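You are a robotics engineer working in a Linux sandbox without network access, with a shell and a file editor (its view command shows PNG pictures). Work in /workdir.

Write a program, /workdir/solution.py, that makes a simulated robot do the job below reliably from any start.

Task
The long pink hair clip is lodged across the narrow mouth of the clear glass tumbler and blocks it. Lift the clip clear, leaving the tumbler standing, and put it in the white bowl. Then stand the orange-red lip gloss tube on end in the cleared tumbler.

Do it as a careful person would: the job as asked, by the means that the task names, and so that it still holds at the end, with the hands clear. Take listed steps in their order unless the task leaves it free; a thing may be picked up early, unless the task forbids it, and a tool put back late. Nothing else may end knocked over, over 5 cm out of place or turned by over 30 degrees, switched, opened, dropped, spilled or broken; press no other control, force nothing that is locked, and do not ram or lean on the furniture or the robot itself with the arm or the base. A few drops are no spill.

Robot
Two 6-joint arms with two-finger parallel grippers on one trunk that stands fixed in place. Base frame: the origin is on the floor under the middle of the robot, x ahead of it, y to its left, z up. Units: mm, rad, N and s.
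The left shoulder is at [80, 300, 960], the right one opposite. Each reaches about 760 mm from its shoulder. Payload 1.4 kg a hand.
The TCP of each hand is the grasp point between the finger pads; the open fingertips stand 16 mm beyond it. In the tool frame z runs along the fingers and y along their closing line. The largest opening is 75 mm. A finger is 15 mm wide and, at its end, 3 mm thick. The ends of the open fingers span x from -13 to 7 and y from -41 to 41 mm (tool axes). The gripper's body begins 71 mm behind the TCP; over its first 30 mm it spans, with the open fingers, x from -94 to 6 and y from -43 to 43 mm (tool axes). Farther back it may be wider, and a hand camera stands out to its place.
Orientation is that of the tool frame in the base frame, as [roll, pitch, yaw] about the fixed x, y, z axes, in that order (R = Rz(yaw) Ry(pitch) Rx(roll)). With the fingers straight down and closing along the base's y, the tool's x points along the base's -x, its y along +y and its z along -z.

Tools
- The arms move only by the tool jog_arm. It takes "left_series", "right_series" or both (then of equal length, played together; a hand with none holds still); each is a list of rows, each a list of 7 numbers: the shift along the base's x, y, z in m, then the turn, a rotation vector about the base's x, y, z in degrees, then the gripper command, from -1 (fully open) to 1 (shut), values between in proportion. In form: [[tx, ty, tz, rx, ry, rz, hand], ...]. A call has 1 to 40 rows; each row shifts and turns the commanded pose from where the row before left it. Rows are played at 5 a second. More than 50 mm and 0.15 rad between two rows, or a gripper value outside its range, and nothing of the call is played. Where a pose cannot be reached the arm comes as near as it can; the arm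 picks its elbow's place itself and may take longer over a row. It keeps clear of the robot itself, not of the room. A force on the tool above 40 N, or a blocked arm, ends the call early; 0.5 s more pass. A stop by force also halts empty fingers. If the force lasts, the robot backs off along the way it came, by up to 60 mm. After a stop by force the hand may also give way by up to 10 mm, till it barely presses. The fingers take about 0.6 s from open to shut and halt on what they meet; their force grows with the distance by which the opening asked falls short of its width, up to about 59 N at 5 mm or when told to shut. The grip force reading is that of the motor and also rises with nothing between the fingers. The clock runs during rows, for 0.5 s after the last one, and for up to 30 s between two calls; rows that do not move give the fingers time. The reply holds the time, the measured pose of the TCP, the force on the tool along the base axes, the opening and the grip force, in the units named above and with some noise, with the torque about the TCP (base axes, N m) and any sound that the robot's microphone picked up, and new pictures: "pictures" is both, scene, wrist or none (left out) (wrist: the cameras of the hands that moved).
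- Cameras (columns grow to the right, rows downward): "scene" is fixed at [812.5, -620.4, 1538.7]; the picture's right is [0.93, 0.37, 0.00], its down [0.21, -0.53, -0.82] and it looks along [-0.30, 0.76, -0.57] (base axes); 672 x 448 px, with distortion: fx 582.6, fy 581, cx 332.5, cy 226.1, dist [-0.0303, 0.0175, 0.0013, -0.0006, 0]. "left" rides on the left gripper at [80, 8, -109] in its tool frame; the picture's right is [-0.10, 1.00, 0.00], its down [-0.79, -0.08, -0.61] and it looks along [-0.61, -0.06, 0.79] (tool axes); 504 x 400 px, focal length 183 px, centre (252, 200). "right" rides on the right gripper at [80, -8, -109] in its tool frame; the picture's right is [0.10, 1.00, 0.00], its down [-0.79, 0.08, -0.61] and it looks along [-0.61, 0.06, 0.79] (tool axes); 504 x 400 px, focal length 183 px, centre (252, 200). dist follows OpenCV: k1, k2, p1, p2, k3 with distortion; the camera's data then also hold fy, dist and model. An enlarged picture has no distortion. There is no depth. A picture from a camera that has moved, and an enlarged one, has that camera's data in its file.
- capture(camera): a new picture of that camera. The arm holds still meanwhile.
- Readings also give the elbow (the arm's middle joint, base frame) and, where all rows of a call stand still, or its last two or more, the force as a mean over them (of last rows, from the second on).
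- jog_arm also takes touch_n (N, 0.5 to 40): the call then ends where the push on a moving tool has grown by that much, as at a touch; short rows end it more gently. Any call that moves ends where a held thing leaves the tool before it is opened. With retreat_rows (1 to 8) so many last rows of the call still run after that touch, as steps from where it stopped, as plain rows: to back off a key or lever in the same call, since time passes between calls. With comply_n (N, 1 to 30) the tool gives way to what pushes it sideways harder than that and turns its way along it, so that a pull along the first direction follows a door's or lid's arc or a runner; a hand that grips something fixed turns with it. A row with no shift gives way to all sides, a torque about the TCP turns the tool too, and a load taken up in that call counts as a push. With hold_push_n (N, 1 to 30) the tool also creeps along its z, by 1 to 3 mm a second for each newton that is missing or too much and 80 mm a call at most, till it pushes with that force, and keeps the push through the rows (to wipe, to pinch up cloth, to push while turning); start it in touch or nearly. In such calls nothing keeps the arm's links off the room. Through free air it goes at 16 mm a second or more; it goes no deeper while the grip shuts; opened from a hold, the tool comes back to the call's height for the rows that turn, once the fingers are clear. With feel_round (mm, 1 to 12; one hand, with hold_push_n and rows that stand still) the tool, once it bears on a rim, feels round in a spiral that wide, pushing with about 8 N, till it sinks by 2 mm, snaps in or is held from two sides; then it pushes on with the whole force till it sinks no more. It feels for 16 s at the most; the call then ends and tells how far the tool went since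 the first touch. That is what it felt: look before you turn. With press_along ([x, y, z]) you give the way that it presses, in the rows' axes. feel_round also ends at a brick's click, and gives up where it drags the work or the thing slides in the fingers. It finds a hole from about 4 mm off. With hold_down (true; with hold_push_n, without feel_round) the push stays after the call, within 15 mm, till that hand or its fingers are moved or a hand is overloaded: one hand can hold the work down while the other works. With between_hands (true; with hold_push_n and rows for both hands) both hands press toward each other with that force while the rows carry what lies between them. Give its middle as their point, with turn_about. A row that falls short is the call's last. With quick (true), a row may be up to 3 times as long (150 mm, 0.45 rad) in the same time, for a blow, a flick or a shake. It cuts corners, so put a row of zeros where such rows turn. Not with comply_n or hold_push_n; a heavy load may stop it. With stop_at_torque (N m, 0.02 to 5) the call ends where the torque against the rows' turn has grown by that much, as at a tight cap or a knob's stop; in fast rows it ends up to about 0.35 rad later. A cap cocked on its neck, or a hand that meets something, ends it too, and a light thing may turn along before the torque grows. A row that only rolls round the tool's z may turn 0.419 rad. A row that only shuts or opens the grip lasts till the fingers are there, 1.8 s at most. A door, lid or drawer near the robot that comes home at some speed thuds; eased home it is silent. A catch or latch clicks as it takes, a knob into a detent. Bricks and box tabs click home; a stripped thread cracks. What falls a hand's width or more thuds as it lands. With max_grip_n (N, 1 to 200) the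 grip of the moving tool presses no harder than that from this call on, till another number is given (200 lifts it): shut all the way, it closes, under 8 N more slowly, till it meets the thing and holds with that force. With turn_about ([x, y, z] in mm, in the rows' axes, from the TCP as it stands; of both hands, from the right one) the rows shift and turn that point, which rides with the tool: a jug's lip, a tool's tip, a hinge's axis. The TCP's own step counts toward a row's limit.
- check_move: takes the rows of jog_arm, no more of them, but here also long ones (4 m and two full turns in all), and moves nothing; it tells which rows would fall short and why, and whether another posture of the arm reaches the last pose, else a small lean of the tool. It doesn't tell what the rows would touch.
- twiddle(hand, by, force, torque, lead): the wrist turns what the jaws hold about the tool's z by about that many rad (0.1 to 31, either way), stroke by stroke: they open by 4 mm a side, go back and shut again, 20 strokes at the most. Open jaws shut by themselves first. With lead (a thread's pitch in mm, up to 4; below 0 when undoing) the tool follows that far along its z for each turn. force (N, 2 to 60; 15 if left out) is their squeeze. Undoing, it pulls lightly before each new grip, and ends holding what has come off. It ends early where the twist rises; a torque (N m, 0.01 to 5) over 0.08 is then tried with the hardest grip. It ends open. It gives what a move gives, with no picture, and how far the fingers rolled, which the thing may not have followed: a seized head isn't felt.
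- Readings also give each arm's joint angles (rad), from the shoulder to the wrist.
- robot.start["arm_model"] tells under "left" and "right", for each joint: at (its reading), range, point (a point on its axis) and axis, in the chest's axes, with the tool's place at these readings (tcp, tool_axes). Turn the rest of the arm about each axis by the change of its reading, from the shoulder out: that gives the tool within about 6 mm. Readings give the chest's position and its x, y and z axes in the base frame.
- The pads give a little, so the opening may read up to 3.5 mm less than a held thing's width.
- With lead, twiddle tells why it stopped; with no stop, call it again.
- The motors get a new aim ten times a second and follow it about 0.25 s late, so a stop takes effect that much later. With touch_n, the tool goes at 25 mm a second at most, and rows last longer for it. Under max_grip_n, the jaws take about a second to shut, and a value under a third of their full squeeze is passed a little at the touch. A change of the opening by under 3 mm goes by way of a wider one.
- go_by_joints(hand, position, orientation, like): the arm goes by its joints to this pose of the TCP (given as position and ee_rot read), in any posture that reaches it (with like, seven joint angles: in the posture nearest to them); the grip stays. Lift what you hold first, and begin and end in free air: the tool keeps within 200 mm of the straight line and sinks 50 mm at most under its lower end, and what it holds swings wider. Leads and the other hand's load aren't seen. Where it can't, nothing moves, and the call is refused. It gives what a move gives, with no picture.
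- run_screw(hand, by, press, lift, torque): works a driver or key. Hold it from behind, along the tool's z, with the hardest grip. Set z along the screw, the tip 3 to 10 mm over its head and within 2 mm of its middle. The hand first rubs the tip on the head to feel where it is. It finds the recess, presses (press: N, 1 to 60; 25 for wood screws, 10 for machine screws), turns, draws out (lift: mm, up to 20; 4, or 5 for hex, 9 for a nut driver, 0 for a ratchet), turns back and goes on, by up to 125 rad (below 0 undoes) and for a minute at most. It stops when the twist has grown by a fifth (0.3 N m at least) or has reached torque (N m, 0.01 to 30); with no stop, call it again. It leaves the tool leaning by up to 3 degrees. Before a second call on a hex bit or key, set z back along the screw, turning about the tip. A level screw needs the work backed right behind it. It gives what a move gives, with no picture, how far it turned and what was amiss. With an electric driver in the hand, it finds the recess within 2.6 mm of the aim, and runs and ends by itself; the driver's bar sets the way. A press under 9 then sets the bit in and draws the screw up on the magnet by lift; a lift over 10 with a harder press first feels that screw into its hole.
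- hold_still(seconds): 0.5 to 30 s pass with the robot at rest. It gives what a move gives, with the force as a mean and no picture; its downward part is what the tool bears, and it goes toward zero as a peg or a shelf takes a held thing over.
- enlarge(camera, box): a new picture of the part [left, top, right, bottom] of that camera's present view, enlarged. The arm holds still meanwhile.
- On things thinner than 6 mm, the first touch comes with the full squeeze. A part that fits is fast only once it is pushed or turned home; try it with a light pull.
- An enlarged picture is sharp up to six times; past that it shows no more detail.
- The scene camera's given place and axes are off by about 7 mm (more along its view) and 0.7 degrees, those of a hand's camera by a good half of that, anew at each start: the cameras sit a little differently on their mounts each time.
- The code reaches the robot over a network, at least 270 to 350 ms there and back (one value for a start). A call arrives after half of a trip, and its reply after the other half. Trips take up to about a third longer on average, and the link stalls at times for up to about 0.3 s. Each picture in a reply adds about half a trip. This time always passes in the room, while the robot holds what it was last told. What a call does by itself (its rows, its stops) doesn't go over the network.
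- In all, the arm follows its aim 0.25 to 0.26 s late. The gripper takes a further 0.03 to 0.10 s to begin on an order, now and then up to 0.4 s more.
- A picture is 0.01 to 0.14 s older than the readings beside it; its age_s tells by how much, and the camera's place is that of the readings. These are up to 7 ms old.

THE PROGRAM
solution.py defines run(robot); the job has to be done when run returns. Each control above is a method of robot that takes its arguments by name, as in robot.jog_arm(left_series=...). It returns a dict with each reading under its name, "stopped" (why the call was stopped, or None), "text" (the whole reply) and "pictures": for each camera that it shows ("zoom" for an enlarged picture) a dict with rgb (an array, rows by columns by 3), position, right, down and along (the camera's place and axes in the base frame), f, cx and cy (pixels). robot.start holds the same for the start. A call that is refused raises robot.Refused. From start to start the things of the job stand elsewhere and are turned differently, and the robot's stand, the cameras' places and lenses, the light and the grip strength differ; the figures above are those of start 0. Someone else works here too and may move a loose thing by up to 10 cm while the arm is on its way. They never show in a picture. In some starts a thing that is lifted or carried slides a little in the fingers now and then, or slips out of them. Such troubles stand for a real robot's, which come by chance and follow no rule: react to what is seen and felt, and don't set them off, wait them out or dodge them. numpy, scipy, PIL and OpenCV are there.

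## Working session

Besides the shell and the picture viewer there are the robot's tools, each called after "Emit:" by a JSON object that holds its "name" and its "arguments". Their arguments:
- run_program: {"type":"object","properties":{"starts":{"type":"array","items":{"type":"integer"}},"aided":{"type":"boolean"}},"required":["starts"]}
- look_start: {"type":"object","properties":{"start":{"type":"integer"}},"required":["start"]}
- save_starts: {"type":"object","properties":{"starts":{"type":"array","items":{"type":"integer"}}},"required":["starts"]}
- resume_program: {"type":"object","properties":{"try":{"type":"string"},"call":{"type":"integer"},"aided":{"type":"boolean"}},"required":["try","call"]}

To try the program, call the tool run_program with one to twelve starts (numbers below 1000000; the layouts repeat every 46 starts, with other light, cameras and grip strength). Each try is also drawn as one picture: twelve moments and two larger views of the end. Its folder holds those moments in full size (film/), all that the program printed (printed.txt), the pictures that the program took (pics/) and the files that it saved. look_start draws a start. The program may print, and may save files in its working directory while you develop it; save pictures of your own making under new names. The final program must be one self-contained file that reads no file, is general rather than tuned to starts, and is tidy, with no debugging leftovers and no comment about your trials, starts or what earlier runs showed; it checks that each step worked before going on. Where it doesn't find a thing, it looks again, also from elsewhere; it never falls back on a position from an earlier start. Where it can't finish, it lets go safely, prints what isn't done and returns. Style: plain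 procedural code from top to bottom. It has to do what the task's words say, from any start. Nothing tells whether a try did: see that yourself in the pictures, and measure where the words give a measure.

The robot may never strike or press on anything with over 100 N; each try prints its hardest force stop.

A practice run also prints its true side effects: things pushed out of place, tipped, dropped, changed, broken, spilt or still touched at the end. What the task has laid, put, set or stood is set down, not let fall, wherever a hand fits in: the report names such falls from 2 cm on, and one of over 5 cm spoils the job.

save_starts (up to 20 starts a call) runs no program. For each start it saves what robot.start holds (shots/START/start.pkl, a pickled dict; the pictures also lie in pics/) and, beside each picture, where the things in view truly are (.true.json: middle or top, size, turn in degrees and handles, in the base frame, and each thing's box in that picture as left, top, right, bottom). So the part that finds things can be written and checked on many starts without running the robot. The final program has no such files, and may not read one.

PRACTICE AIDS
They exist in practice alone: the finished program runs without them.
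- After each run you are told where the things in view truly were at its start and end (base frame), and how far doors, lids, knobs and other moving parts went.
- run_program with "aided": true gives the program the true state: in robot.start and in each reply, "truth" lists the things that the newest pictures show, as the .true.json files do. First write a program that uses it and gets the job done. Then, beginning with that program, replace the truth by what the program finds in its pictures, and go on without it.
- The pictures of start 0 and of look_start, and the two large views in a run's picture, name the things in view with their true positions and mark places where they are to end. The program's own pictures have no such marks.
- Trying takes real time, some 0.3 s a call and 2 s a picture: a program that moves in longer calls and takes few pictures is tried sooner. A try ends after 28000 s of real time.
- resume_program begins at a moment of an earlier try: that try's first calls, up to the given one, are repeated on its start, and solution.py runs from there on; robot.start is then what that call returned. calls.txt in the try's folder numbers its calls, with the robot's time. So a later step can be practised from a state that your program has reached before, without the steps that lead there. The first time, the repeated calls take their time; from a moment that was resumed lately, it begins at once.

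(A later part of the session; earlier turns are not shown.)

Emit:
{"name": "run_program", "arguments": {"starts": [26,21,35,36,37,39,0,9,10,13,16,24], "aided": true}}

```text
start 26: the program ran to its end; ended at 174 s after 120 calls; force stops 0; side effects: none; picture: runs/016_start26/film.png
truly, at the start (base frame, mm): banana hair clip middle [662.0, 281.0, 922.0], turned 36.0 degrees; mixing dish middle [647.0, 82.0, 843.0], turned 165.0 degrees; lip gloss tube middle [690.0, -70.0, 850.0], turned -180.0 degrees; tumbler middle [665.0, 277.0, 866.0], turned 36.0 degrees; fitness watch middle [655.0, -225.0, 829.0], turned -120.0 degrees; charging puck middle [653.0, -228.0, 823.0], turned 180.0 degrees; banana hair clip clasp middle [667.0, 282.0, 932.0], turned to -0.0 degrees (shut 0.0, open 100.0); shallow vanity drawer middle [654.0, -294.0, 687.0], slid to 0.0 (shut 0.0, open 330.0); end vanity drawer middle [653.0, 342.0, 687.0], slid to 0.0 (shut 0.0, open 330.0); watch cord middle [741.0, -284.0, 877.0]; soap bar middle [745.0, -426.0, 834.0], turned -72.0 degrees; lip gloss tube cap middle [690.0, -70.0, 890.0], turned -180.0 degrees; blush case lid middle [776.0, -285.0, 868.0], turned to -0.0 degrees (shut 0.0, open 110.0); blush case middle [776.0, -285.0, 853.0], turned -80.0 degrees; balm tin lid middle [778.0, -284.0, 838.0], turned -120.0 degrees; balm tin middle [778.0, -284.0, 830.0], turned -120.0 degrees
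truly, at the end (base frame, mm): banana hair clip middle [659.0, 79.0, 856.0], turned 59.0 degrees; mixing dish middle [646.0, 82.0, 843.0], turned 165.0 degrees; lip gloss tube middle [666.0, 279.0, 862.0], turned 178.0 degrees; tumbler middle [665.0, 277.0, 866.0], turned 36.0 degrees; lip gloss tube cap middle [666.0, 279.0, 902.0], turned 178.0 degrees; fitness watch middle [655.0, -225.0, 829.0], turned -120.0 degrees; charging puck middle [653.0, -228.0, 823.0], turned 180.0 degrees; dark hair ribbon middle [237.0, 655.0, 1053.0], its own corners [[216.0, 639.0, 927.0], [251.0, 641.0, 925.0], [254.0, 682.0, 938.0], [221.0, 668.0, 935.0]], 12% lying open; tiger hair ribbon middle [168.0, 645.0, 1094.0], its own corners [[131.0, 646.0, 1012.0], [193.0, 636.0, 1006.0], [196.0, 637.0, 1022.0], [140.0, 676.0, 1020.0]], 13% lying open; banana hair clip clasp middle [659.0, 84.0, 866.0], turned to -0.0 degrees (shut 0.0, open 100.0); watch cord middle [741.0, -284.0, 877.0]; black hair ribbon middle [253.0, 539.0, 1326.0], its own corners [[217.0, 543.0, 1215.0], [260.0, 537.0, 1208.0], [283.0, 545.0, 1233.0], [235.0, 537.0, 1226.0]], 7% lying open; floral hair ribbon middle [181.0, 537.0, 1316.0], its own corners [[139.0, 543.0, 1187.0], [203.0, 524.0, 1179.0], [224.0, 545.0, 1225.0], [153.0, 534.0, 1215.0]], 7% lying open; pillar candle middle [322.0, 706.0, 1171.0], turned -180.0 degrees; sheep figurine middle [515.0, 699.0, 1137.0], turned 0.0 degrees; soap bar middle [745.0, -426.0, 834.0], turned -72.0 degrees
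truly, parts that move: banana hair clip clasp turns from 0 (shut) to 100 (open) degrees: -0 at the start, -0 to -0 on the way, -0 at the end; shallow vanity drawer slides from 0 (shut) to 330 (open) mm: 0 at the start, 0 to 0 on the way, 0 at the end; end vanity drawer slides from 0 (shut) to 330 (open) mm: 0 at the start, 0 to 0 on the way, 0 at the end; blush case lid turns from 0 (shut) to 110 (open) degrees: -0 at the start, -0 to -0 on the way, -0 at the end
The hair clip lies in the bowl and the lip gloss tube stands in the tumbler.

start 21: the program ran to its end; ended at 147 s after 103 calls; force stops 0; side effects: none; picture: runs/016_start21/film.png
truly, at the start (base frame, mm): banana hair clip middle [526.0, 270.0, 922.0], turned 77.0 degrees; mixing dish middle [616.0, 110.0, 843.0], turned 42.0 degrees; lip gloss tube middle [690.0, -70.0, 850.0], turned -180.0 degrees; tumbler middle [531.0, 269.0, 866.0], turned 77.0 degrees; banana hair clip clasp middle [530.0, 274.0, 932.0], turned to -0.0 degrees (shut 0.0, open 100.0); fitness watch middle [655.0, -225.0, 829.0], turned -120.0 degrees; charging puck middle [653.0, -228.0, 823.0], turned 180.0 degrees; shallow vanity drawer middle [654.0, -294.0, 687.0], slid to 0.0 (shut 0.0, open 330.0); end vanity drawer middle [653.0, 342.0, 687.0], slid to 0.0 (shut 0.0, open 330.0); watch cord middle [741.0, -284.0, 877.0]; lip gloss tube cap middle [690.0, -70.0, 890.0], turned -180.0 degrees; soap bar middle [745.0, -426.0, 834.0], turned -72.0 degrees; blush case lid middle [776.0, -285.0, 868.0], turned to -0.0 degrees (shut 0.0, open 110.0); blush case middle [776.0, -285.0, 853.0], turned -80.0 degrees; balm tin lid middle [778.0, -284.0, 838.0], turned -120.0 degrees; balm tin middle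 [778.0, -284.0, 830.0], turned -120.0 degrees
truly, at the end (base frame, mm): banana hair clip middle [630.0, 111.0, 856.0], turned 93.0 degrees; mixing dish middle [617.0, 109.0, 843.0], turned 40.0 degrees; lip gloss tube middle [530.0, 272.0, 862.0], turned -179.0 degrees; tumbler middle [531.0, 269.0, 866.0], turned 77.0 degrees; lip gloss tube cap middle [530.0, 272.0, 902.0], turned -179.0 degrees; banana hair clip clasp middle [627.0, 115.0, 866.0], turned to -0.0 degrees (shut 0.0, open 100.0); fitness watch middle [655.0, -225.0, 829.0], turned -120.0 degrees; charging puck middle [653.0, -228.0, 823.0], turned 180.0 degrees; dark hair ribbon middle [237.0, 655.0, 1053.0], its own corners [[216.0, 639.0, 927.0], [251.0, 641.0, 925.0], [254.0, 682.0, 938.0], [221.0, 668.0, 935.0]], 12% lying open; watch cord middle [741.0, -284.0, 877.0]; tiger hair ribbon middle [168.0, 645.0, 1094.0], its own corners [[131.0, 646.0, 1012.0], [193.0, 636.0, 1006.0], [196.0, 637.0, 1022.0], [140.0, 676.0, 1020.0]], 13% lying open; cat figurine middle [372.0, 698.0, 1152.0], turned 0.0 degrees; black hair ribbon middle [253.0, 539.0, 1326.0], its own corners [[217.0, 543.0, 1215.0], [260.0, 537.0, 1208.0], [283.0, 545.0, 1233.0], [235.0, 537.0, 1226.0]], 7% lying open; pillar candle middle [322.0, 706.0, 1171.0], turned -180.0 degrees; floral hair ribbon middle [181.0, 537.0, 1316.0], its own corners [[139.0, 543.0, 1187.0], [203.0, 524.0, 1179.0], [224.0, 545.0, 1225.0], [153.0, 534.0, 1215.0]], 7% lying open; sheep figurine middle [515.0, 699.0, 1137.0], turned 0.0 degrees
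truly, parts that move: banana hair clip clasp turns from 0 (shut) to 100 (open) degrees: -0 at the start, -0 to -0 on the way, -0 at the end; shallow vanity drawer slides from 0 (shut) to 330 (open) mm: 0 at the start, 0 to 0 on the way, 0 at the end; end vanity drawer slides from 0 (shut) to 330 (open) mm: 0 at the start, 0 to 0 on the way, 0 at the end; blush case lid turns from 0 (shut) to 110 (open) degrees: -0 at the start, -0 to -0 on the way, -0 at the end
The hair clip lies in the bowl and the lip gloss tube stands in the tumbler.

start 35: the program ran to its end; ended at 158 s after 107 calls; force stops 0; side effects: none; picture: runs/016_start35/film.png
truly, at the start (base frame, mm): banana hair clip middle [651.0, 212.0, 922.0], turned 63.0 degrees; mixing dish middle [550.0, 46.0, 843.0], turned -108.0 degrees; lip gloss tube middle [690.0, -70.0, 850.0], turned -180.0 degrees; tumbler middle [655.0, 210.0, 866.0], turned 63.0 degrees; fitness watch middle [655.0, -225.0, 829.0], turned -120.0 degrees; charging puck middle [653.0, -228.0, 823.0], turned 180.0 degrees; banana hair clip clasp middle [655.0, 215.0, 932.0], turned to -0.0 degrees (shut 0.0, open 100.0); shallow vanity drawer middle [654.0, -294.0, 687.0], slid to 0.0 (shut 0.0, open 330.0); end vanity drawer middle [653.0, 342.0, 687.0], slid to 0.0 (shut 0.0, open 330.0); watch cord middle [741.0, -284.0, 877.0]; lip gloss tube cap middle [690.0, -70.0, 890.0], turned -180.0 degrees; soap bar middle [745.0, -426.0, 834.0], turned -72.0 degrees; blush case lid middle [776.0, -285.0, 868.0], turned to -0.0 degrees (shut 0.0, open 110.0); blush case middle [776.0, -285.0, 853.0], turned -80.0 degrees; balm tin lid middle [778.0, -284.0, 838.0], turned -120.0 degrees; balm tin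 middle [778.0, -284.0, 830.0], turned -120.0 degrees
truly, at the end (base frame, mm): banana hair clip middle [541.0, 52.0, 856.0], turned 59.0 degrees; mixing dish middle [550.0, 46.0, 843.0], turned -108.0 degrees; lip gloss tube middle [659.0, 212.0, 862.0], turned 169.0 degrees; tumbler middle [655.0, 210.0, 866.0], turned 63.0 degrees; lip gloss tube cap middle [659.0, 212.0, 902.0], turned 169.0 degrees; banana hair clip clasp middle [550.0, 53.0, 863.0], turned to -0.0 degrees (shut 0.0, open 100.0); fitness watch middle [655.0, -225.0, 829.0], turned -120.0 degrees; charging puck middle [653.0, -228.0, 823.0], turned 180.0 degrees; watch cord middle [741.0, -284.0, 877.0]; end vanity drawer middle [653.0, 342.0, 687.0], slid to 0.0 (shut 0.0, open 330.0); soap bar middle [745.0, -426.0, 834.0], turned -72.0 degrees; blush case lid middle [776.0, -285.0, 868.0], turned to -0.0 degrees (shut 0.0, open 110.0); shallow vanity drawer middle [654.0, -294.0, 687.0], slid to 0.0 (shut 0.0, open 330.0); blush case middle [776.0, -285.0, 853.0], turned -80.0 degrees; balm tin lid middle [778.0, -284.0, 838.0], turned -120.0 degrees
truly, parts that move: banana hair clip clasp turns from 0 (shut) to 100 (open) degrees: -0 at the start, -0 to -0 on the way, -0 at the end; shallow vanity drawer slides from 0 (shut) to 330 (open) mm: 0 at the start, 0 to 0 on the way, 0 at the end; end vanity drawer slides from 0 (shut) to 330 (open) mm: 0 at the start, 0 to 0 on the way, 0 at the end; blush case lid turns from 0 (shut) to 110 (open) degrees: -0 at the start, -0 to -0 on the way, -0 at the end
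The hair clip lies in the bowl and the lip gloss tube stands in the tumbler.

start 36: the program ran to its end; ended at 158 s after 112 calls; force stops 0; side effects: none; picture: runs/016_start36/film.png
truly, at the start (base frame, mm): banana hair clip middle [683.0, 289.0, 922.0], turned -26.0 degrees; mixing dish middle [638.0, 145.0, 843.0], turned -134.0 degrees; lip gloss tube middle [690.0, -20.0, 850.0], turned -180.0 degrees; tumbler middle [681.0, 285.0, 866.0], turned -26.0 degrees; fitness watch middle [655.0, -175.0, 829.0], turned -120.0 degrees; charging puck middle [653.0, -178.0, 823.0], turned 180.0 degrees; banana hair clip clasp middle [686.0, 285.0, 932.0], turned to -0.0 degrees (shut 0.0, open 100.0); shallow vanity drawer middle [654.0, -244.0, 687.0], slid to 0.0 (shut 0.0, open 330.0); end vanity drawer middle [653.0, 392.0, 687.0], slid to 0.0 (shut 0.0, open 330.0); watch cord middle [741.0, -234.0, 877.0]; soap bar middle [745.0, -376.0, 834.0], turned -72.0 degrees; blush case lid middle [776.0, -235.0, 868.0], turned to -0.0 degrees (shut 0.0, open 110.0); blush case middle [776.0, -235.0, 853.0], turned -80.0 degrees; balm tin lid middle [778.0, -234.0, 838.0], turned -120.0 degrees; balm tin middle [778.0, -234.0, 830.0], turned -120.0 degrees; lip gloss tube cap middle [690.0, -20.0, 890.0], turned -180.0 degrees
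truly, at the end (base frame, mm): banana hair clip middle [643.0, 136.0, 856.0], turned -146.0 degrees; mixing dish middle [637.0, 145.0, 843.0], turned -134.0 degrees; lip gloss tube middle [678.0, 286.0, 862.0], turned -173.0 degrees; tumbler middle [681.0, 285.0, 866.0], turned -26.0 degrees; lip gloss tube cap middle [678.0, 286.0, 902.0], turned -173.0 degrees; banana hair clip clasp middle [635.0, 140.0, 863.0], turned to -0.0 degrees (shut 0.0, open 100.0); fitness watch middle [655.0, -175.0, 829.0], turned -120.0 degrees; charging puck middle [653.0, -178.0, 823.0], turned 180.0 degrees; watch cord middle [741.0, -234.0, 877.0]; dark hair ribbon middle [237.0, 705.0, 1053.0], its own corners [[216.0, 689.0, 927.0], [251.0, 691.0, 925.0], [254.0, 732.0, 938.0], [221.0, 718.0, 935.0]], 12% lying open; soap bar middle [745.0, -376.0, 834.0], turned -72.0 degrees; end vanity drawer middle [653.0, 392.0, 687.0], slid to 0.0 (shut 0.0, open 330.0); blush case lid middle [776.0, -235.0, 868.0], turned to -0.0 degrees (shut 0.0, open 110.0); shallow vanity drawer middle [654.0, -244.0, 687.0], slid to 0.0 (shut 0.0, open 330.0); blush case middle [776.0, -235.0, 853.0], turned -80.0 degrees
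truly, parts that move: banana hair clip clasp turns from 0 (shut) to 100 (open) degrees: -0 at the start, -0 to -0 on the way, -0 at the end; shallow vanity drawer slides from 0 (shut) to 330 (open) mm: 0 at the start, 0 to 0 on the way, 0 at the end; end vanity drawer slides from 0 (shut) to 330 (open) mm: 0 at the start, 0 to 0 on the way, 0 at the end; blush case lid turns from 0 (shut) to 110 (open) degrees: -0 at the start, -0 to -0 on the way, -0 at the end
The hair clip lies in the bowl and the lip gloss tube stands in the tumbler.

start 37: the program ran to its end; ended at 160 s after 103 calls; force stops 0; side effects: none; picture: runs/016_start37/film.png
truly, at the start (base frame, mm): banana hair clip middle [538.0, 288.0, 922.0], turned 153.0 degrees; mixing dish middle [638.0, 119.0, 843.0], turned -158.0 degrees; lip gloss tube middle [690.0, -70.0, 850.0], turned -180.0 degrees; tumbler middle [540.0, 292.0, 866.0], turned 153.0 degrees; banana hair clip clasp middle [535.0, 292.0, 932.0], turned to -0.0 degrees (shut 0.0, open 100.0); fitness watch middle [655.0, -225.0, 829.0], turned -120.0 degrees; charging puck middle [653.0, -228.0, 823.0], turned 180.0 degrees; end vanity drawer middle [653.0, 342.0, 687.0], slid to 0.0 (shut 0.0, open 330.0); shallow vanity drawer middle [654.0, -294.0, 687.0], slid to 0.0 (shut 0.0, open 330.0); watch cord middle [741.0, -284.0, 877.0]; lip gloss tube cap middle [690.0, -70.0, 890.0], turned -180.0 degrees; blush case lid middle [776.0, -285.0, 868.0], turned to -0.0 degrees (shut 0.0, open 110.0); blush case middle [776.0, -285.0, 853.0], turned -80.0 degrees; balm tin lid middle [778.0, -284.0, 838.0], turned -120.0 degrees; balm tin middle [778.0, -284.0, 830.0], turned -120.0 degrees; dark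 hair ribbon middle [237.0, 655.0, 1053.0], its own corners [[216.0, 639.0, 927.0], [251.0, 641.0, 925.0], [254.0, 682.0, 938.0], [221.0, 668.0, 935.0]], 12% lying open
truly, at the end (base frame, mm): banana hair clip middle [654.0, 122.0, 857.0], turned 104.0 degrees; mixing dish middle [638.0, 118.0, 843.0], turned -155.0 degrees; lip gloss tube middle [542.0, 290.0, 862.0], turned 168.0 degrees; tumbler middle [540.0, 292.0, 866.0], turned 153.0 degrees; lip gloss tube cap middle [542.0, 290.0, 902.0], turned 168.0 degrees; fitness watch middle [655.0, -225.0, 829.0], turned -120.0 degrees; banana hair clip clasp middle [650.0, 126.0, 867.0], turned to -0.0 degrees (shut 0.0, open 100.0); dark hair ribbon middle [237.0, 655.0, 1053.0], its own corners [[216.0, 639.0, 927.0], [251.0, 641.0, 925.0], [254.0, 682.0, 938.0], [221.0, 668.0, 935.0]], 12% lying open; watch cord middle [741.0, -284.0, 877.0]; tiger hair ribbon middle [168.0, 645.0, 1094.0], its own corners [[131.0, 646.0, 1012.0], [193.0, 636.0, 1006.0], [196.0, 637.0, 1022.0], [140.0, 676.0, 1020.0]], 13% lying open; cat figurine middle [372.0, 698.0, 1152.0], turned 0.0 degrees; black hair ribbon middle [253.0, 539.0, 1326.0], its own corners [[217.0, 543.0, 1215.0], [260.0, 537.0, 1208.0], [283.0, 545.0, 1233.0], [235.0, 537.0, 1226.0]], 7% lying open; pillar candle middle [322.0, 706.0, 1171.0], turned -180.0 degrees; sheep figurine middle [515.0, 699.0, 1137.0], turned 0.0 degrees; floral hair ribbon middle [181.0, 537.0, 1316.0], its own corners [[139.0, 543.0, 1187.0], [203.0, 524.0, 1179.0], [224.0, 545.0, 1225.0], [153.0, 534.0, 1215.0]], 7% lying open; end vanity drawer middle [653.0, 342.0, 687.0], slid to 0.0 (shut 0.0, open 330.0)
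truly, parts that move: banana hair clip clasp turns from 0 (shut) to 100 (open) degrees: -0 at the start, -0 to -0 on the way, -0 at the end; end vanity drawer slides from 0 (shut) to 330 (open) mm: 0 at the start, 0 to 0 on the way, 0 at the end; shallow vanity drawer slides from 0 (shut) to 330 (open) mm: 0 at the start, 0 to 0 on the way, 0 at the end; blush case lid turns from 0 (shut) to 110 (open) degrees: -0 at the start, -0 to -0 on the way, -0 at the end
The hair clip lies in the bowl and the lip gloss tube stands in the tumbler.

start 39: the program ran to its end; ended at 196 s after 129 calls; force stops 0; side effects: none; picture: runs/016_start39/film.png
truly, at the start (base frame, mm): banana hair clip middle [568.0, 203.0, 922.0], turned 148.0 degrees; mixing dish middle [655.0, 32.0, 843.0], turned -9.0 degrees; lip gloss tube middle [690.0, -120.0, 850.0], turned -180.0 degrees; tumbler middle [571.0, 207.0, 866.0], turned 148.0 degrees; banana hair clip clasp middle [566.0, 207.0, 932.0], turned to -0.0 degrees (shut 0.0, open 100.0); fitness watch middle [655.0, -275.0, 829.0], turned -120.0 degrees; charging puck middle [653.0, -278.0, 823.0], turned 180.0 degrees; end vanity drawer middle [653.0, 292.0, 687.0], slid to 0.0 (shut 0.0, open 330.0); shallow vanity drawer middle [654.0, -344.0, 687.0], slid to 0.0 (shut 0.0, open 330.0); lip gloss tube cap middle [690.0, -120.0, 890.0], turned -180.0 degrees; watch cord middle [741.0, -334.0, 877.0]; blush case lid middle [776.0, -335.0, 868.0], turned to -0.0 degrees (shut 0.0, open 110.0); blush case middle [776.0, -335.0, 853.0], turned -80.0 degrees; balm tin lid middle [778.0, -334.0, 838.0], turned -120.0 degrees; balm tin middle [778.0, -334.0, 830.0], turned -120.0 degrees; dark hair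 ribbon middle [237.0, 605.0, 1053.0], its own corners [[216.0, 589.0, 927.0], [251.0, 591.0, 925.0], [254.0, 632.0, 938.0], [221.0, 618.0, 935.0]], 12% lying open
truly, at the end (base frame, mm): banana hair clip middle [659.0, 20.0, 856.0], turned 18.0 degrees; mixing dish middle [656.0, 30.0, 843.0], turned -16.0 degrees; lip gloss tube middle [572.0, 210.0, 862.0], turned -98.0 degrees; tumbler middle [571.0, 207.0, 866.0], turned 148.0 degrees; lip gloss tube cap middle [572.0, 210.0, 902.0], turned -98.0 degrees; dark hair ribbon middle [237.0, 605.0, 1053.0], its own corners [[216.0, 589.0, 927.0], [251.0, 591.0, 925.0], [254.0, 632.0, 938.0], [221.0, 618.0, 935.0]], 12% lying open; fitness watch middle [655.0, -275.0, 829.0], turned -120.0 degrees; charging puck middle [653.0, -278.0, 823.0], turned 180.0 degrees; cat figurine middle [372.0, 648.0, 1152.0], turned 0.0 degrees; tiger hair ribbon middle [168.0, 595.0, 1094.0], its own corners [[131.0, 596.0, 1012.0], [193.0, 586.0, 1006.0], [196.0, 587.0, 1022.0], [140.0, 626.0, 1020.0]], 13% lying open; black hair ribbon middle [253.0, 489.0, 1326.0], its own corners [[217.0, 493.0, 1215.0], [260.0, 487.0, 1208.0], [283.0, 495.0, 1233.0], [235.0, 487.0, 1226.0]], 7% lying open; pillar candle middle [322.0, 656.0, 1171.0], turned -180.0 degrees; sheep figurine middle [515.0, 649.0, 1137.0], turned 0.0 degrees; pillar candle middle [274.0, 657.0, 1171.0], turned 180.0 degrees; toadstool figurine middle [438.0, 671.0, 1167.0], turned 0.0 degrees; watch cord middle [741.0, -334.0, 877.0]
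truly, parts that move: banana hair clip clasp turns from 0 (shut) to 100 (open) degrees: -0 at the start, -0 to -0 on the way, -0 at the end; end vanity drawer slides from 0 (shut) to 330 (open) mm: 0 at the start, 0 to 0 on the way, 0 at the end; shallow vanity drawer slides from 0 (shut) to 330 (open) mm: 0 at the start, 0 to 0 on the way, 0 at the end; blush case lid turns from 0 (shut) to 110 (open) degrees: -0 at the start, -0 to -0 on the way, -0 at the end
The bowl is not seen where it stood; looking for it.
The hair clip lies in the bowl and the lip gloss tube stands in the tumbler.

start 0: the program ran to its end; ended at 321 s after 201 calls; force stops 0; side effects: none; picture: runs/016_start0/film.png
truly, at the start (base frame, mm): banana hair clip middle [720.0, 285.0, 922.0], turned -56.0 degrees; mixing dish middle [586.0, -12.0, 843.0], turned -167.0 degrees; lip gloss tube middle [690.0, -70.0, 850.0], turned -180.0 degrees; tumbler middle [716.0, 282.0, 866.0], turned -56.0 degrees; fitness watch middle [655.0, -225.0, 829.0], turned -120.0 degrees; shallow vanity drawer middle [654.0, -294.0, 687.0], slid to 0.0 (shut 0.0, open 330.0); end vanity drawer middle [653.0, 342.0, 687.0], slid to 0.0 (shut 0.0, open 330.0); banana hair clip clasp middle [721.0, 279.0, 932.0], turned to -0.0 degrees (shut 0.0, open 100.0); watch cord middle [741.0, -284.0, 877.0]; lip gloss tube cap middle [690.0, -70.0, 890.0], turned -180.0 degrees; soap bar middle [745.0, -426.0, 834.0], turned -72.0 degrees; blush case lid middle [776.0, -285.0, 868.0], turned to -0.0 degrees (shut 0.0, open 110.0); blush case middle [776.0, -285.0, 853.0], turned -80.0 degrees; balm tin lid middle [778.0, -284.0, 838.0], turned -120.0 degrees; balm tin middle [778.0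, -284.0, 830.0], turned -120.0 degrees; dark hair ribbon middle [237.0, 655.0, 1053.0], its own corners [[216.0, 639.0, 927.0], [251.0, 641.0, 925.0], [254.0, 682.0, 938.0], [221.0, 668.0, 935.0]], 12% lying open
truly, at the end (base frame, mm): banana hair clip middle [584.0, -1.0, 856.0], turned -165.0 degrees; mixing dish middle [586.0, -12.0, 843.0], turned -166.0 degrees; tumbler middle [712.0, 282.0, 866.0], turned -54.0 degrees; fitness watch middle [655.0, -225.0, 829.0], turned -120.0 degrees; lip gloss tube cap middle [702.0, 275.0, 902.0], turned -180.0 degrees; dark hair ribbon middle [237.0, 655.0, 1053.0], its own corners [[216.0, 639.0, 927.0], [251.0, 641.0, 925.0], [254.0, 682.0, 938.0], [221.0, 668.0, 935.0]], 12% lying open; tiger hair ribbon middle [168.0, 645.0, 1094.0], its own corners [[131.0, 646.0, 1012.0], [193.0, 636.0, 1006.0], [196.0, 637.0, 1022.0], [140.0, 676.0, 1020.0]], 13% lying open; watch cord middle [741.0, -284.0, 877.0]; black hair ribbon middle [253.0, 539.0, 1326.0], its own corners [[217.0, 543.0, 1215.0], [260.0, 537.0, 1208.0], [283.0, 545.0, 1233.0], [235.0, 537.0, 1226.0]], 7% lying open; banana hair clip clasp middle [579.0, -6.0, 866.0], turned to -0.0 degrees (shut 0.0, open 100.0); cat figurine middle [372.0, 698.0, 1152.0], turned 0.0 degrees; floral hair ribbon middle [181.0, 537.0, 1316.0], its own corners [[139.0, 543.0, 1187.0], [203.0, 524.0, 1179.0], [224.0, 545.0, 1225.0], [153.0, 534.0, 1215.0]], 7% lying open; pillar candle middle [322.0, 706.0, 1171.0], turned -180.0 degrees; sheep figurine middle [515.0, 699.0, 1137.0], turned 0.0 degrees; pillar candle middle [274.0, 707.0, 1171.0], turned 180.0 degrees; shallow vanity drawer middle [654.0, -294.0, 687.0], slid to 0.0 (shut 0.0, open 330.0)
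truly, parts that move: shallow vanity drawer slides from 0 (shut) to 330 (open) mm: 0 at the start, 0 to 0 on the way, 0 at the end; end vanity drawer slides from 0 (shut) to 330 (open) mm: 0 at the start, 0 to 0 on the way, 0 at the end; banana hair clip clasp turns from 0 (shut) to 100 (open) degrees: -0 at the start, -0 to -0 on the way, -0 at the end; blush case lid turns from 0 (shut) to 110 (open) degrees: -0 at the start, -0 to -0 on the way, -0 at the end
Setting the clip down on the counter.
The hair clip lies in the bowl and the lip gloss tube stands in the tumbler.

start 9: the program ran to its end; ended at 171 s after 117 calls; force stops 0; side effects: none; picture: runs/016_start9/film.png
truly, at the start (base frame, mm): banana hair clip middle [661.0, 200.0, 922.0], turned 7.0 degrees; mixing dish middle [677.0, 74.0, 843.0], turned -79.0 degrees; lip gloss tube middle [690.0, -70.0, 850.0], turned -180.0 degrees; tumbler middle [662.0, 195.0, 866.0], turned 7.0 degrees; fitness watch middle [655.0, -225.0, 829.0], turned -120.0 degrees; charging puck middle [653.0, -228.0, 823.0], turned 180.0 degrees; banana hair clip clasp middle [666.0, 198.0, 932.0], turned to -0.0 degrees (shut 0.0, open 100.0); shallow vanity drawer middle [654.0, -294.0, 687.0], slid to 0.0 (shut 0.0, open 330.0); end vanity drawer middle [653.0, 342.0, 687.0], slid to 0.0 (shut 0.0, open 330.0); watch cord middle [741.0, -284.0, 877.0]; lip gloss tube cap middle [690.0, -70.0, 890.0], turned -180.0 degrees; soap bar middle [745.0, -426.0, 834.0], turned -72.0 degrees; blush case lid middle [776.0, -285.0, 868.0], turned to -0.0 degrees (shut 0.0, open 110.0); blush case middle [776.0, -285.0, 853.0], turned -80.0 degrees; balm tin lid middle [778.0, -284.0, 838.0],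 turned -120.0 degrees; balm tin middle [778.0, -284.0, 830.0], turned -120.0 degrees
truly, at the end (base frame, mm): banana hair clip middle [690.0, 60.0, 857.0], turned 60.0 degrees; mixing dish middle [678.0, 72.0, 843.0], turned -80.0 degrees; lip gloss tube middle [664.0, 197.0, 862.0], turned 180.0 degrees; tumbler middle [662.0, 195.0, 866.0], turned 7.0 degrees; lip gloss tube cap middle [664.0, 197.0, 902.0], turned 180.0 degrees; fitness watch middle [655.0, -225.0, 829.0], turned -120.0 degrees; charging puck middle [653.0, -228.0, 823.0], turned 180.0 degrees; watch cord middle [741.0, -284.0, 877.0]; banana hair clip clasp middle [689.0, 66.0, 867.0], turned to -0.0 degrees (shut 0.0, open 100.0); end vanity drawer middle [653.0, 342.0, 687.0], slid to 0.0 (shut 0.0, open 330.0); soap bar middle [745.0, -426.0, 834.0], turned -72.0 degrees; blush case lid middle [776.0, -285.0, 868.0], turned to -0.0 degrees (shut 0.0, open 110.0); shallow vanity drawer middle [654.0, -294.0, 687.0], slid to 0.0 (shut 0.0, open 330.0); blush case middle [776.0, -285.0, 853.0], turned -80.0 degrees; balm tin lid middle [778.0, -284.0, 838.0], turned -120.0 degrees
truly, parts that move: banana hair clip clasp turns from 0 (shut) to 100 (open) degrees: -0 at the start, -0 to -0 on the way, -0 at the end; shallow vanity drawer slides from 0 (shut) to 330 (open) mm: 0 at the start, 0 to 0 on the way, 0 at the end; end vanity drawer slides from 0 (shut) to 330 (open) mm: 0 at the start, 0 to 0 on the way, 0 at the end; blush case lid turns from 0 (shut) to 110 (open) degrees: -0 at the start, -0 to -0 on the way, -0 at the end
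The hair clip lies in the bowl and the lip gloss tube stands in the tumbler.

start 10: the program ran to its end; ended at 238 s after 158 calls; force stops 0; side effects: none; picture: runs/016_start10/film.png
truly, at the start (base frame, mm): banana hair clip middle [698.0, 105.0, 922.0], turned 23.0 degrees; mixing dish middle [558.0, -100.0, 843.0], turned 63.0 degrees; lip gloss tube middle [690.0, -170.0, 850.0], turned -180.0 degrees; tumbler middle [700.0, 100.0, 866.0], turned 23.0 degrees; lip gloss tube cap middle [690.0, -170.0, 890.0], turned -180.0 degrees; end vanity drawer middle [653.0, 242.0, 687.0], slid to 0.0 (shut 0.0, open 330.0); shallow vanity drawer middle [654.0, -394.0, 687.0], slid to 0.0 (shut 0.0, open 330.0); dark hair ribbon middle [237.0, 555.0, 1053.0], its own corners [[216.0, 539.0, 927.0], [251.0, 541.0, 925.0], [254.0, 582.0, 938.0], [221.0, 568.0, 935.0]], 12% lying open; watch cord middle [741.0, -384.0, 877.0]; banana hair clip clasp middle [703.0, 104.0, 932.0], turned to -0.0 degrees (shut 0.0, open 100.0); blush case middle [776.0, -385.0, 853.0], turned -80.0 degrees; balm tin lid middle [778.0, -384.0, 838.0], turned -120.0 degrees; balm tin middle [778.0, -384.0, 830.0], turned -120.0 degrees; tiger hair ribbon middle [168.0, 545.0, 1094.0], its own corners [[131.0, 546.0, 1012.0], [193.0, 536.0, 1006.0], [196.0, 537.0, 1022.0], [140.0, 576.0, 1020.0]], 13% lying open; cat figurine middle [372.0, 598.0, 1152.0], turned 0.0 degrees; sheep figurine middle [515.0, 599.0, 1137.0], turned 0.0 degrees
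truly, at the end (base frame, mm): banana hair clip middle [552.0, -96.0, 856.0], turned 50.0 degrees; mixing dish middle [560.0, -103.0, 843.0], turned 65.0 degrees; lip gloss tube middle [701.0, 100.0, 862.0], turned -180.0 degrees; tumbler middle [700.0, 100.0, 866.0], turned 23.0 degrees; dark hair ribbon middle [237.0, 555.0, 1053.0], its own corners [[216.0, 539.0, 927.0], [251.0, 541.0, 925.0], [254.0, 582.0, 938.0], [221.0, 568.0, 935.0]], 12% lying open; cat figurine middle [372.0, 598.0, 1152.0], turned 0.0 degrees; tiger hair ribbon middle [168.0, 545.0, 1094.0], its own corners [[131.0, 546.0, 1012.0], [193.0, 536.0, 1006.0], [196.0, 537.0, 1022.0], [140.0, 576.0, 1020.0]], 13% lying open; pillar candle middle [322.0, 606.0, 1171.0], turned -180.0 degrees; banana hair clip clasp middle [561.0, -97.0, 863.0], turned to -0.0 degrees (shut 0.0, open 100.0); sheep figurine middle [515.0, 599.0, 1137.0], turned 0.0 degrees; fitness watch middle [655.0, -325.0, 829.0], turned -120.0 degrees; toadstool figurine middle [438.0, 621.0, 1167.0], turned 0.0 degrees; swab box middle [568.0, 594.0, 1156.0], turned 0.0 degrees; floral hair ribbon middle [181.0, 437.0, 1316.0], its own corners [[139.0, 443.0, 1187.0], [203.0, 424.0, 1179.0], [224.0, 445.0, 1225.0], [153.0, 434.0, 1215.0]], 7% lying open; watch cord middle [741.0, -384.0, 877.0]; lip gloss tube cap middle [701.0, 100.0, 902.0], turned -180.0 degrees
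truly, parts that move: end vanity drawer slides from 0 (shut) to 330 (open) mm: 0 at the start, 0 to 0 on the way, 0 at the end; shallow vanity drawer slides from 0 (shut) to 330 (open) mm: 0 at the start, 0 to 0 on the way, 0 at the end; banana hair clip clasp turns from 0 (shut) to 100 (open) degrees: -0 at the start, -0 to -0 on the way, -0 at the end; blush case lid turns from 0 (shut) to 110 (open) degrees: -0 at the start, -0 to -0 on the way, -0 at the end
The hair clip lies in the bowl and the lip gloss tube stands in the tumbler.

start 13: the program ran to its end; ended at 235 s after 153 calls; force stops 0; side effects: none; picture: runs/016_start13/film.png
truly, at the start (base frame, mm): banana hair clip middle [711.0, 210.0, 922.0], turned -11.0 degrees; mixing dish middle [732.0, 76.0, 843.0], turned 30.0 degrees; lip gloss tube middle [740.0, -120.0, 850.0], turned -180.0 degrees; tumbler middle [710.0, 205.0, 866.0], turned -11.0 degrees; fitness watch middle [705.0, -275.0, 829.0], turned -120.0 degrees; charging puck middle [703.0, -278.0, 823.0], turned 180.0 degrees; banana hair clip clasp middle [715.0, 206.0, 932.0], turned to -0.0 degrees (shut 0.0, open 100.0); end vanity drawer middle [703.0, 292.0, 687.0], slid to 0.0 (shut 0.0, open 330.0); shallow vanity drawer middle [704.0, -344.0, 687.0], slid to 0.0 (shut 0.0, open 330.0); lip gloss tube cap middle [740.0, -120.0, 890.0], turned -180.0 degrees; watch cord middle [791.0, -334.0, 877.0]; blush case lid middle [826.0, -335.0, 868.0], turned to -0.0 degrees (shut 0.0, open 110.0); blush case middle [826.0, -335.0, 853.0], turned -80.0 degrees; balm tin lid middle [828.0, -334.0, 838.0], turned -120.0 degrees; balm tin middle [828.0, -334.0, 830.0], turned -120.0 degrees; soap bar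 middle [795.0, -476.0, 834.0], turned -72.0 degrees
truly, at the end (base frame, mm): banana hair clip middle [741.0, 71.0, 856.0], turned -118.0 degrees; mixing dish middle [732.0, 76.0, 843.0], turned 30.0 degrees; lip gloss tube middle [710.0, 202.0, 862.0], turned -80.0 degrees; tumbler middle [710.0, 205.0, 866.0], turned -11.0 degrees; black hair ribbon middle [303.0, 489.0, 1326.0], its own corners [[267.0, 493.0, 1215.0], [310.0, 487.0, 1208.0], [333.0, 495.0, 1233.0], [285.0, 487.0, 1226.0]], 7% lying open; floral hair ribbon middle [231.0, 487.0, 1316.0], its own corners [[189.0, 493.0, 1187.0], [253.0, 474.0, 1179.0], [274.0, 495.0, 1225.0], [203.0, 484.0, 1215.0]], 7% lying open; lip gloss tube cap middle [710.0, 202.0, 902.0], turned -80.0 degrees; fitness watch middle [705.0, -275.0, 829.0], turned -120.0 degrees; charging puck middle [703.0, -278.0, 823.0], turned 180.0 degrees; swab box middle [618.0, 644.0, 1156.0], turned 0.0 degrees
truly, parts that move: banana hair clip clasp turns from 0 (shut) to 100 (open) degrees: -0 at the start, -0 to -0 on the way, -0 at the end; end vanity drawer slides from 0 (shut) to 330 (open) mm: 0 at the start, 0 to 0 on the way, 0 at the end; shallow vanity drawer slides from 0 (shut) to 330 (open) mm: 0 at the start, 0 to 0 on the way, 0 at the end; blush case lid turns from 0 (shut) to 110 (open) degrees: -0 at the start, -0 to -0 on the way, -0 at the end
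The hair clip lies in the bowl and the lip gloss tube stands in the tumbler.

start 16: the program ran to its end; ended at 114 s after 51 calls; force stops 0; side effects: none; picture: runs/016_start16/film.png
truly, at the start (base frame, mm): banana hair clip middle [775.0, 112.0, 922.0], turned -173.0 degrees; mixing dish middle [702.0, -17.0, 843.0], turned -81.0 degrees; lip gloss tube middle [740.0, -120.0, 850.0], turned -180.0 degrees; tumbler middle [774.0, 117.0, 866.0], turned -173.0 degrees; fitness watch middle [705.0, -275.0, 829.0], turned -120.0 degrees; charging puck middle [703.0, -278.0, 823.0], turned 180.0 degrees; end vanity drawer middle [703.0, 292.0, 687.0], slid to 0.0 (shut 0.0, open 330.0); shallow vanity drawer middle [704.0, -344.0, 687.0], slid to 0.0 (shut 0.0, open 330.0); lip gloss tube cap middle [740.0, -120.0, 890.0], turned -180.0 degrees; watch cord middle [791.0, -334.0, 877.0]; banana hair clip clasp middle [770.0, 114.0, 932.0], turned to -0.0 degrees (shut 0.0, open 100.0); blush case lid middle [826.0, -335.0, 868.0], turned to -0.0 degrees (shut 0.0, open 110.0); blush case middle [826.0, -335.0, 853.0], turned -80.0 degrees; balm tin lid middle [828.0, -334.0, 838.0], turned -120.0 degrees; balm tin middle [828.0, -334.0, 830.0], turned -120.0 degrees; soap bar middle [795.0, -476.0, 834.0], turned -72.0 degrees
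truly, at the end (base frame, mm): banana hair clip middle [779.0, 121.0, 875.0], turned -154.0 degrees; mixing dish middle [702.0, -17.0, 843.0], turned -81.0 degrees; lip gloss tube middle [740.0, -120.0, 850.0], turned -180.0 degrees; tumbler middle [774.0, 118.0, 866.0], turned -173.0 degrees; black hair ribbon middle [303.0, 489.0, 1326.0], its own corners [[267.0, 493.0, 1215.0], [310.0, 487.0, 1208.0], [333.0, 495.0, 1233.0], [285.0, 487.0, 1226.0]], 7% lying open; floral hair ribbon middle [231.0, 487.0, 1316.0], its own corners [[189.0, 493.0, 1187.0], [253.0, 474.0, 1179.0], [274.0, 495.0, 1225.0], [203.0, 484.0, 1215.0]], 7% lying open; fitness watch middle [705.0, -275.0, 829.0], turned -120.0 degrees; sheep figurine middle [565.0, 649.0, 1137.0], turned 0.0 degrees; swab box middle [618.0, 644.0, 1156.0], turned 0.0 degrees; lip gloss tube cap middle [740.0, -120.0, 890.0], turned -180.0 degrees; watch cord middle [791.0, -334.0, 877.0]
truly, parts that move: end vanity drawer slides from 0 (shut) to 330 (open) mm: 0 at the start, 0 to 0 on the way, 0 at the end; shallow vanity drawer slides from 0 (shut) to 330 (open) mm: 0 at the start, 0 to 0 on the way, 0 at the end; banana hair clip clasp turns from 0 (shut) to 100 (open) degrees: -0 at the start, -0 to -0 on the way, -0 at the end; blush case lid turns from 0 (shut) to 110 (open) degrees: -0 at the start, -0 to -0 on the way, -0 at the end
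The fingers have no proper hold on the clip.
Stopping: neither hand can take the clip and reach the bowl with it.
Not done: the hair clip is not in the bowl.
Not done: the lip gloss tube does not stand in the tumbler.

start 24: the program ran to its end; ended at 172 s after 115 calls; force stops 0; side effects: none; picture: runs/016_start24/film.png
truly, at the start (base frame, mm): banana hair clip middle [717.0, 229.0, 922.0], turned -162.0 degrees; mixing dish middle [569.0, 26.0, 843.0], turned 158.0 degrees; lip gloss tube middle [690.0, -120.0, 850.0], turned -180.0 degrees; tumbler middle [715.0, 234.0, 866.0], turned -162.0 degrees; fitness watch middle [655.0, -275.0, 829.0], turned -120.0 degrees; end vanity drawer middle [653.0, 292.0, 687.0], slid to 0.0 (shut 0.0, open 330.0); banana hair clip clasp middle [711.0, 230.0, 932.0], turned to -0.0 degrees (shut 0.0, open 100.0); shallow vanity drawer middle [654.0, -344.0, 687.0], slid to 0.0 (shut 0.0, open 330.0); watch cord middle [741.0, -334.0, 877.0]; lip gloss tube cap middle [690.0, -120.0, 890.0], turned -180.0 degrees; blush case lid middle [776.0, -335.0, 868.0], turned to -0.0 degrees (shut 0.0, open 110.0); blush case middle [776.0, -335.0, 853.0], turned -80.0 degrees; balm tin lid middle [778.0, -334.0, 838.0], turned -120.0 degrees; balm tin middle [778.0, -334.0, 830.0], turned -120.0 degrees; soap bar middle [745.0, -476.0, 834.0], turned -72.0 degrees
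truly, at the end (base frame, mm): banana hair clip middle [580.0, 29.0, 856.0], turned -71.0 degrees; mixing dish middle [570.0, 26.0, 843.0], turned 158.0 degrees; lip gloss tube middle [721.0, 236.0, 862.0], turned -125.0 degrees; tumbler middle [715.0, 234.0, 866.0], turned -162.0 degrees; fitness watch middle [655.0, -275.0, 829.0], turned -120.0 degrees; charging puck middle [653.0, -278.0, 823.0], turned 180.0 degrees; lip gloss tube cap middle [721.0, 236.0, 902.0], turned -125.0 degrees; banana hair clip clasp middle [575.0, 22.0, 863.0], turned to -0.0 degrees (shut 0.0, open 100.0); watch cord middle [741.0, -334.0, 877.0]; end vanity drawer middle [653.0, 292.0, 687.0], slid to 0.0 (shut 0.0, open 330.0); blush case lid middle [776.0, -335.0, 868.0], turned to -0.0 degrees (shut 0.0, open 110.0); shallow vanity drawer middle [654.0, -344.0, 687.0], slid to 0.0 (shut 0.0, open 330.0); blush case middle [776.0, -335.0, 853.0], turned -80.0 degrees; balm tin lid middle [778.0, -334.0, 838.0], turned -120.0 degrees; soap bar middle [745.0, -476.0, 834.0], turned -72.0 degrees
truly, parts that move: end vanity drawer slides from 0 (shut) to 330 (open) mm: 0 at the start, 0 to 0 on the way, 0 at the end; banana hair clip clasp turns from 0 (shut) to 100 (open) degrees: -0 at the start, -0 to -0 on the way, -0 at the end; shallow vanity drawer slides from 0 (shut) to 330 (open) mm: 0 at the start, 0 to 0 on the way, 0 at the end; blush case lid turns from 0 (shut) to 110 (open) degrees: -0 at the start, -0 to -0 on the way, -0 at the end
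The hair clip lies in the bowl and the lip gloss tube stands in the tumbler.
```

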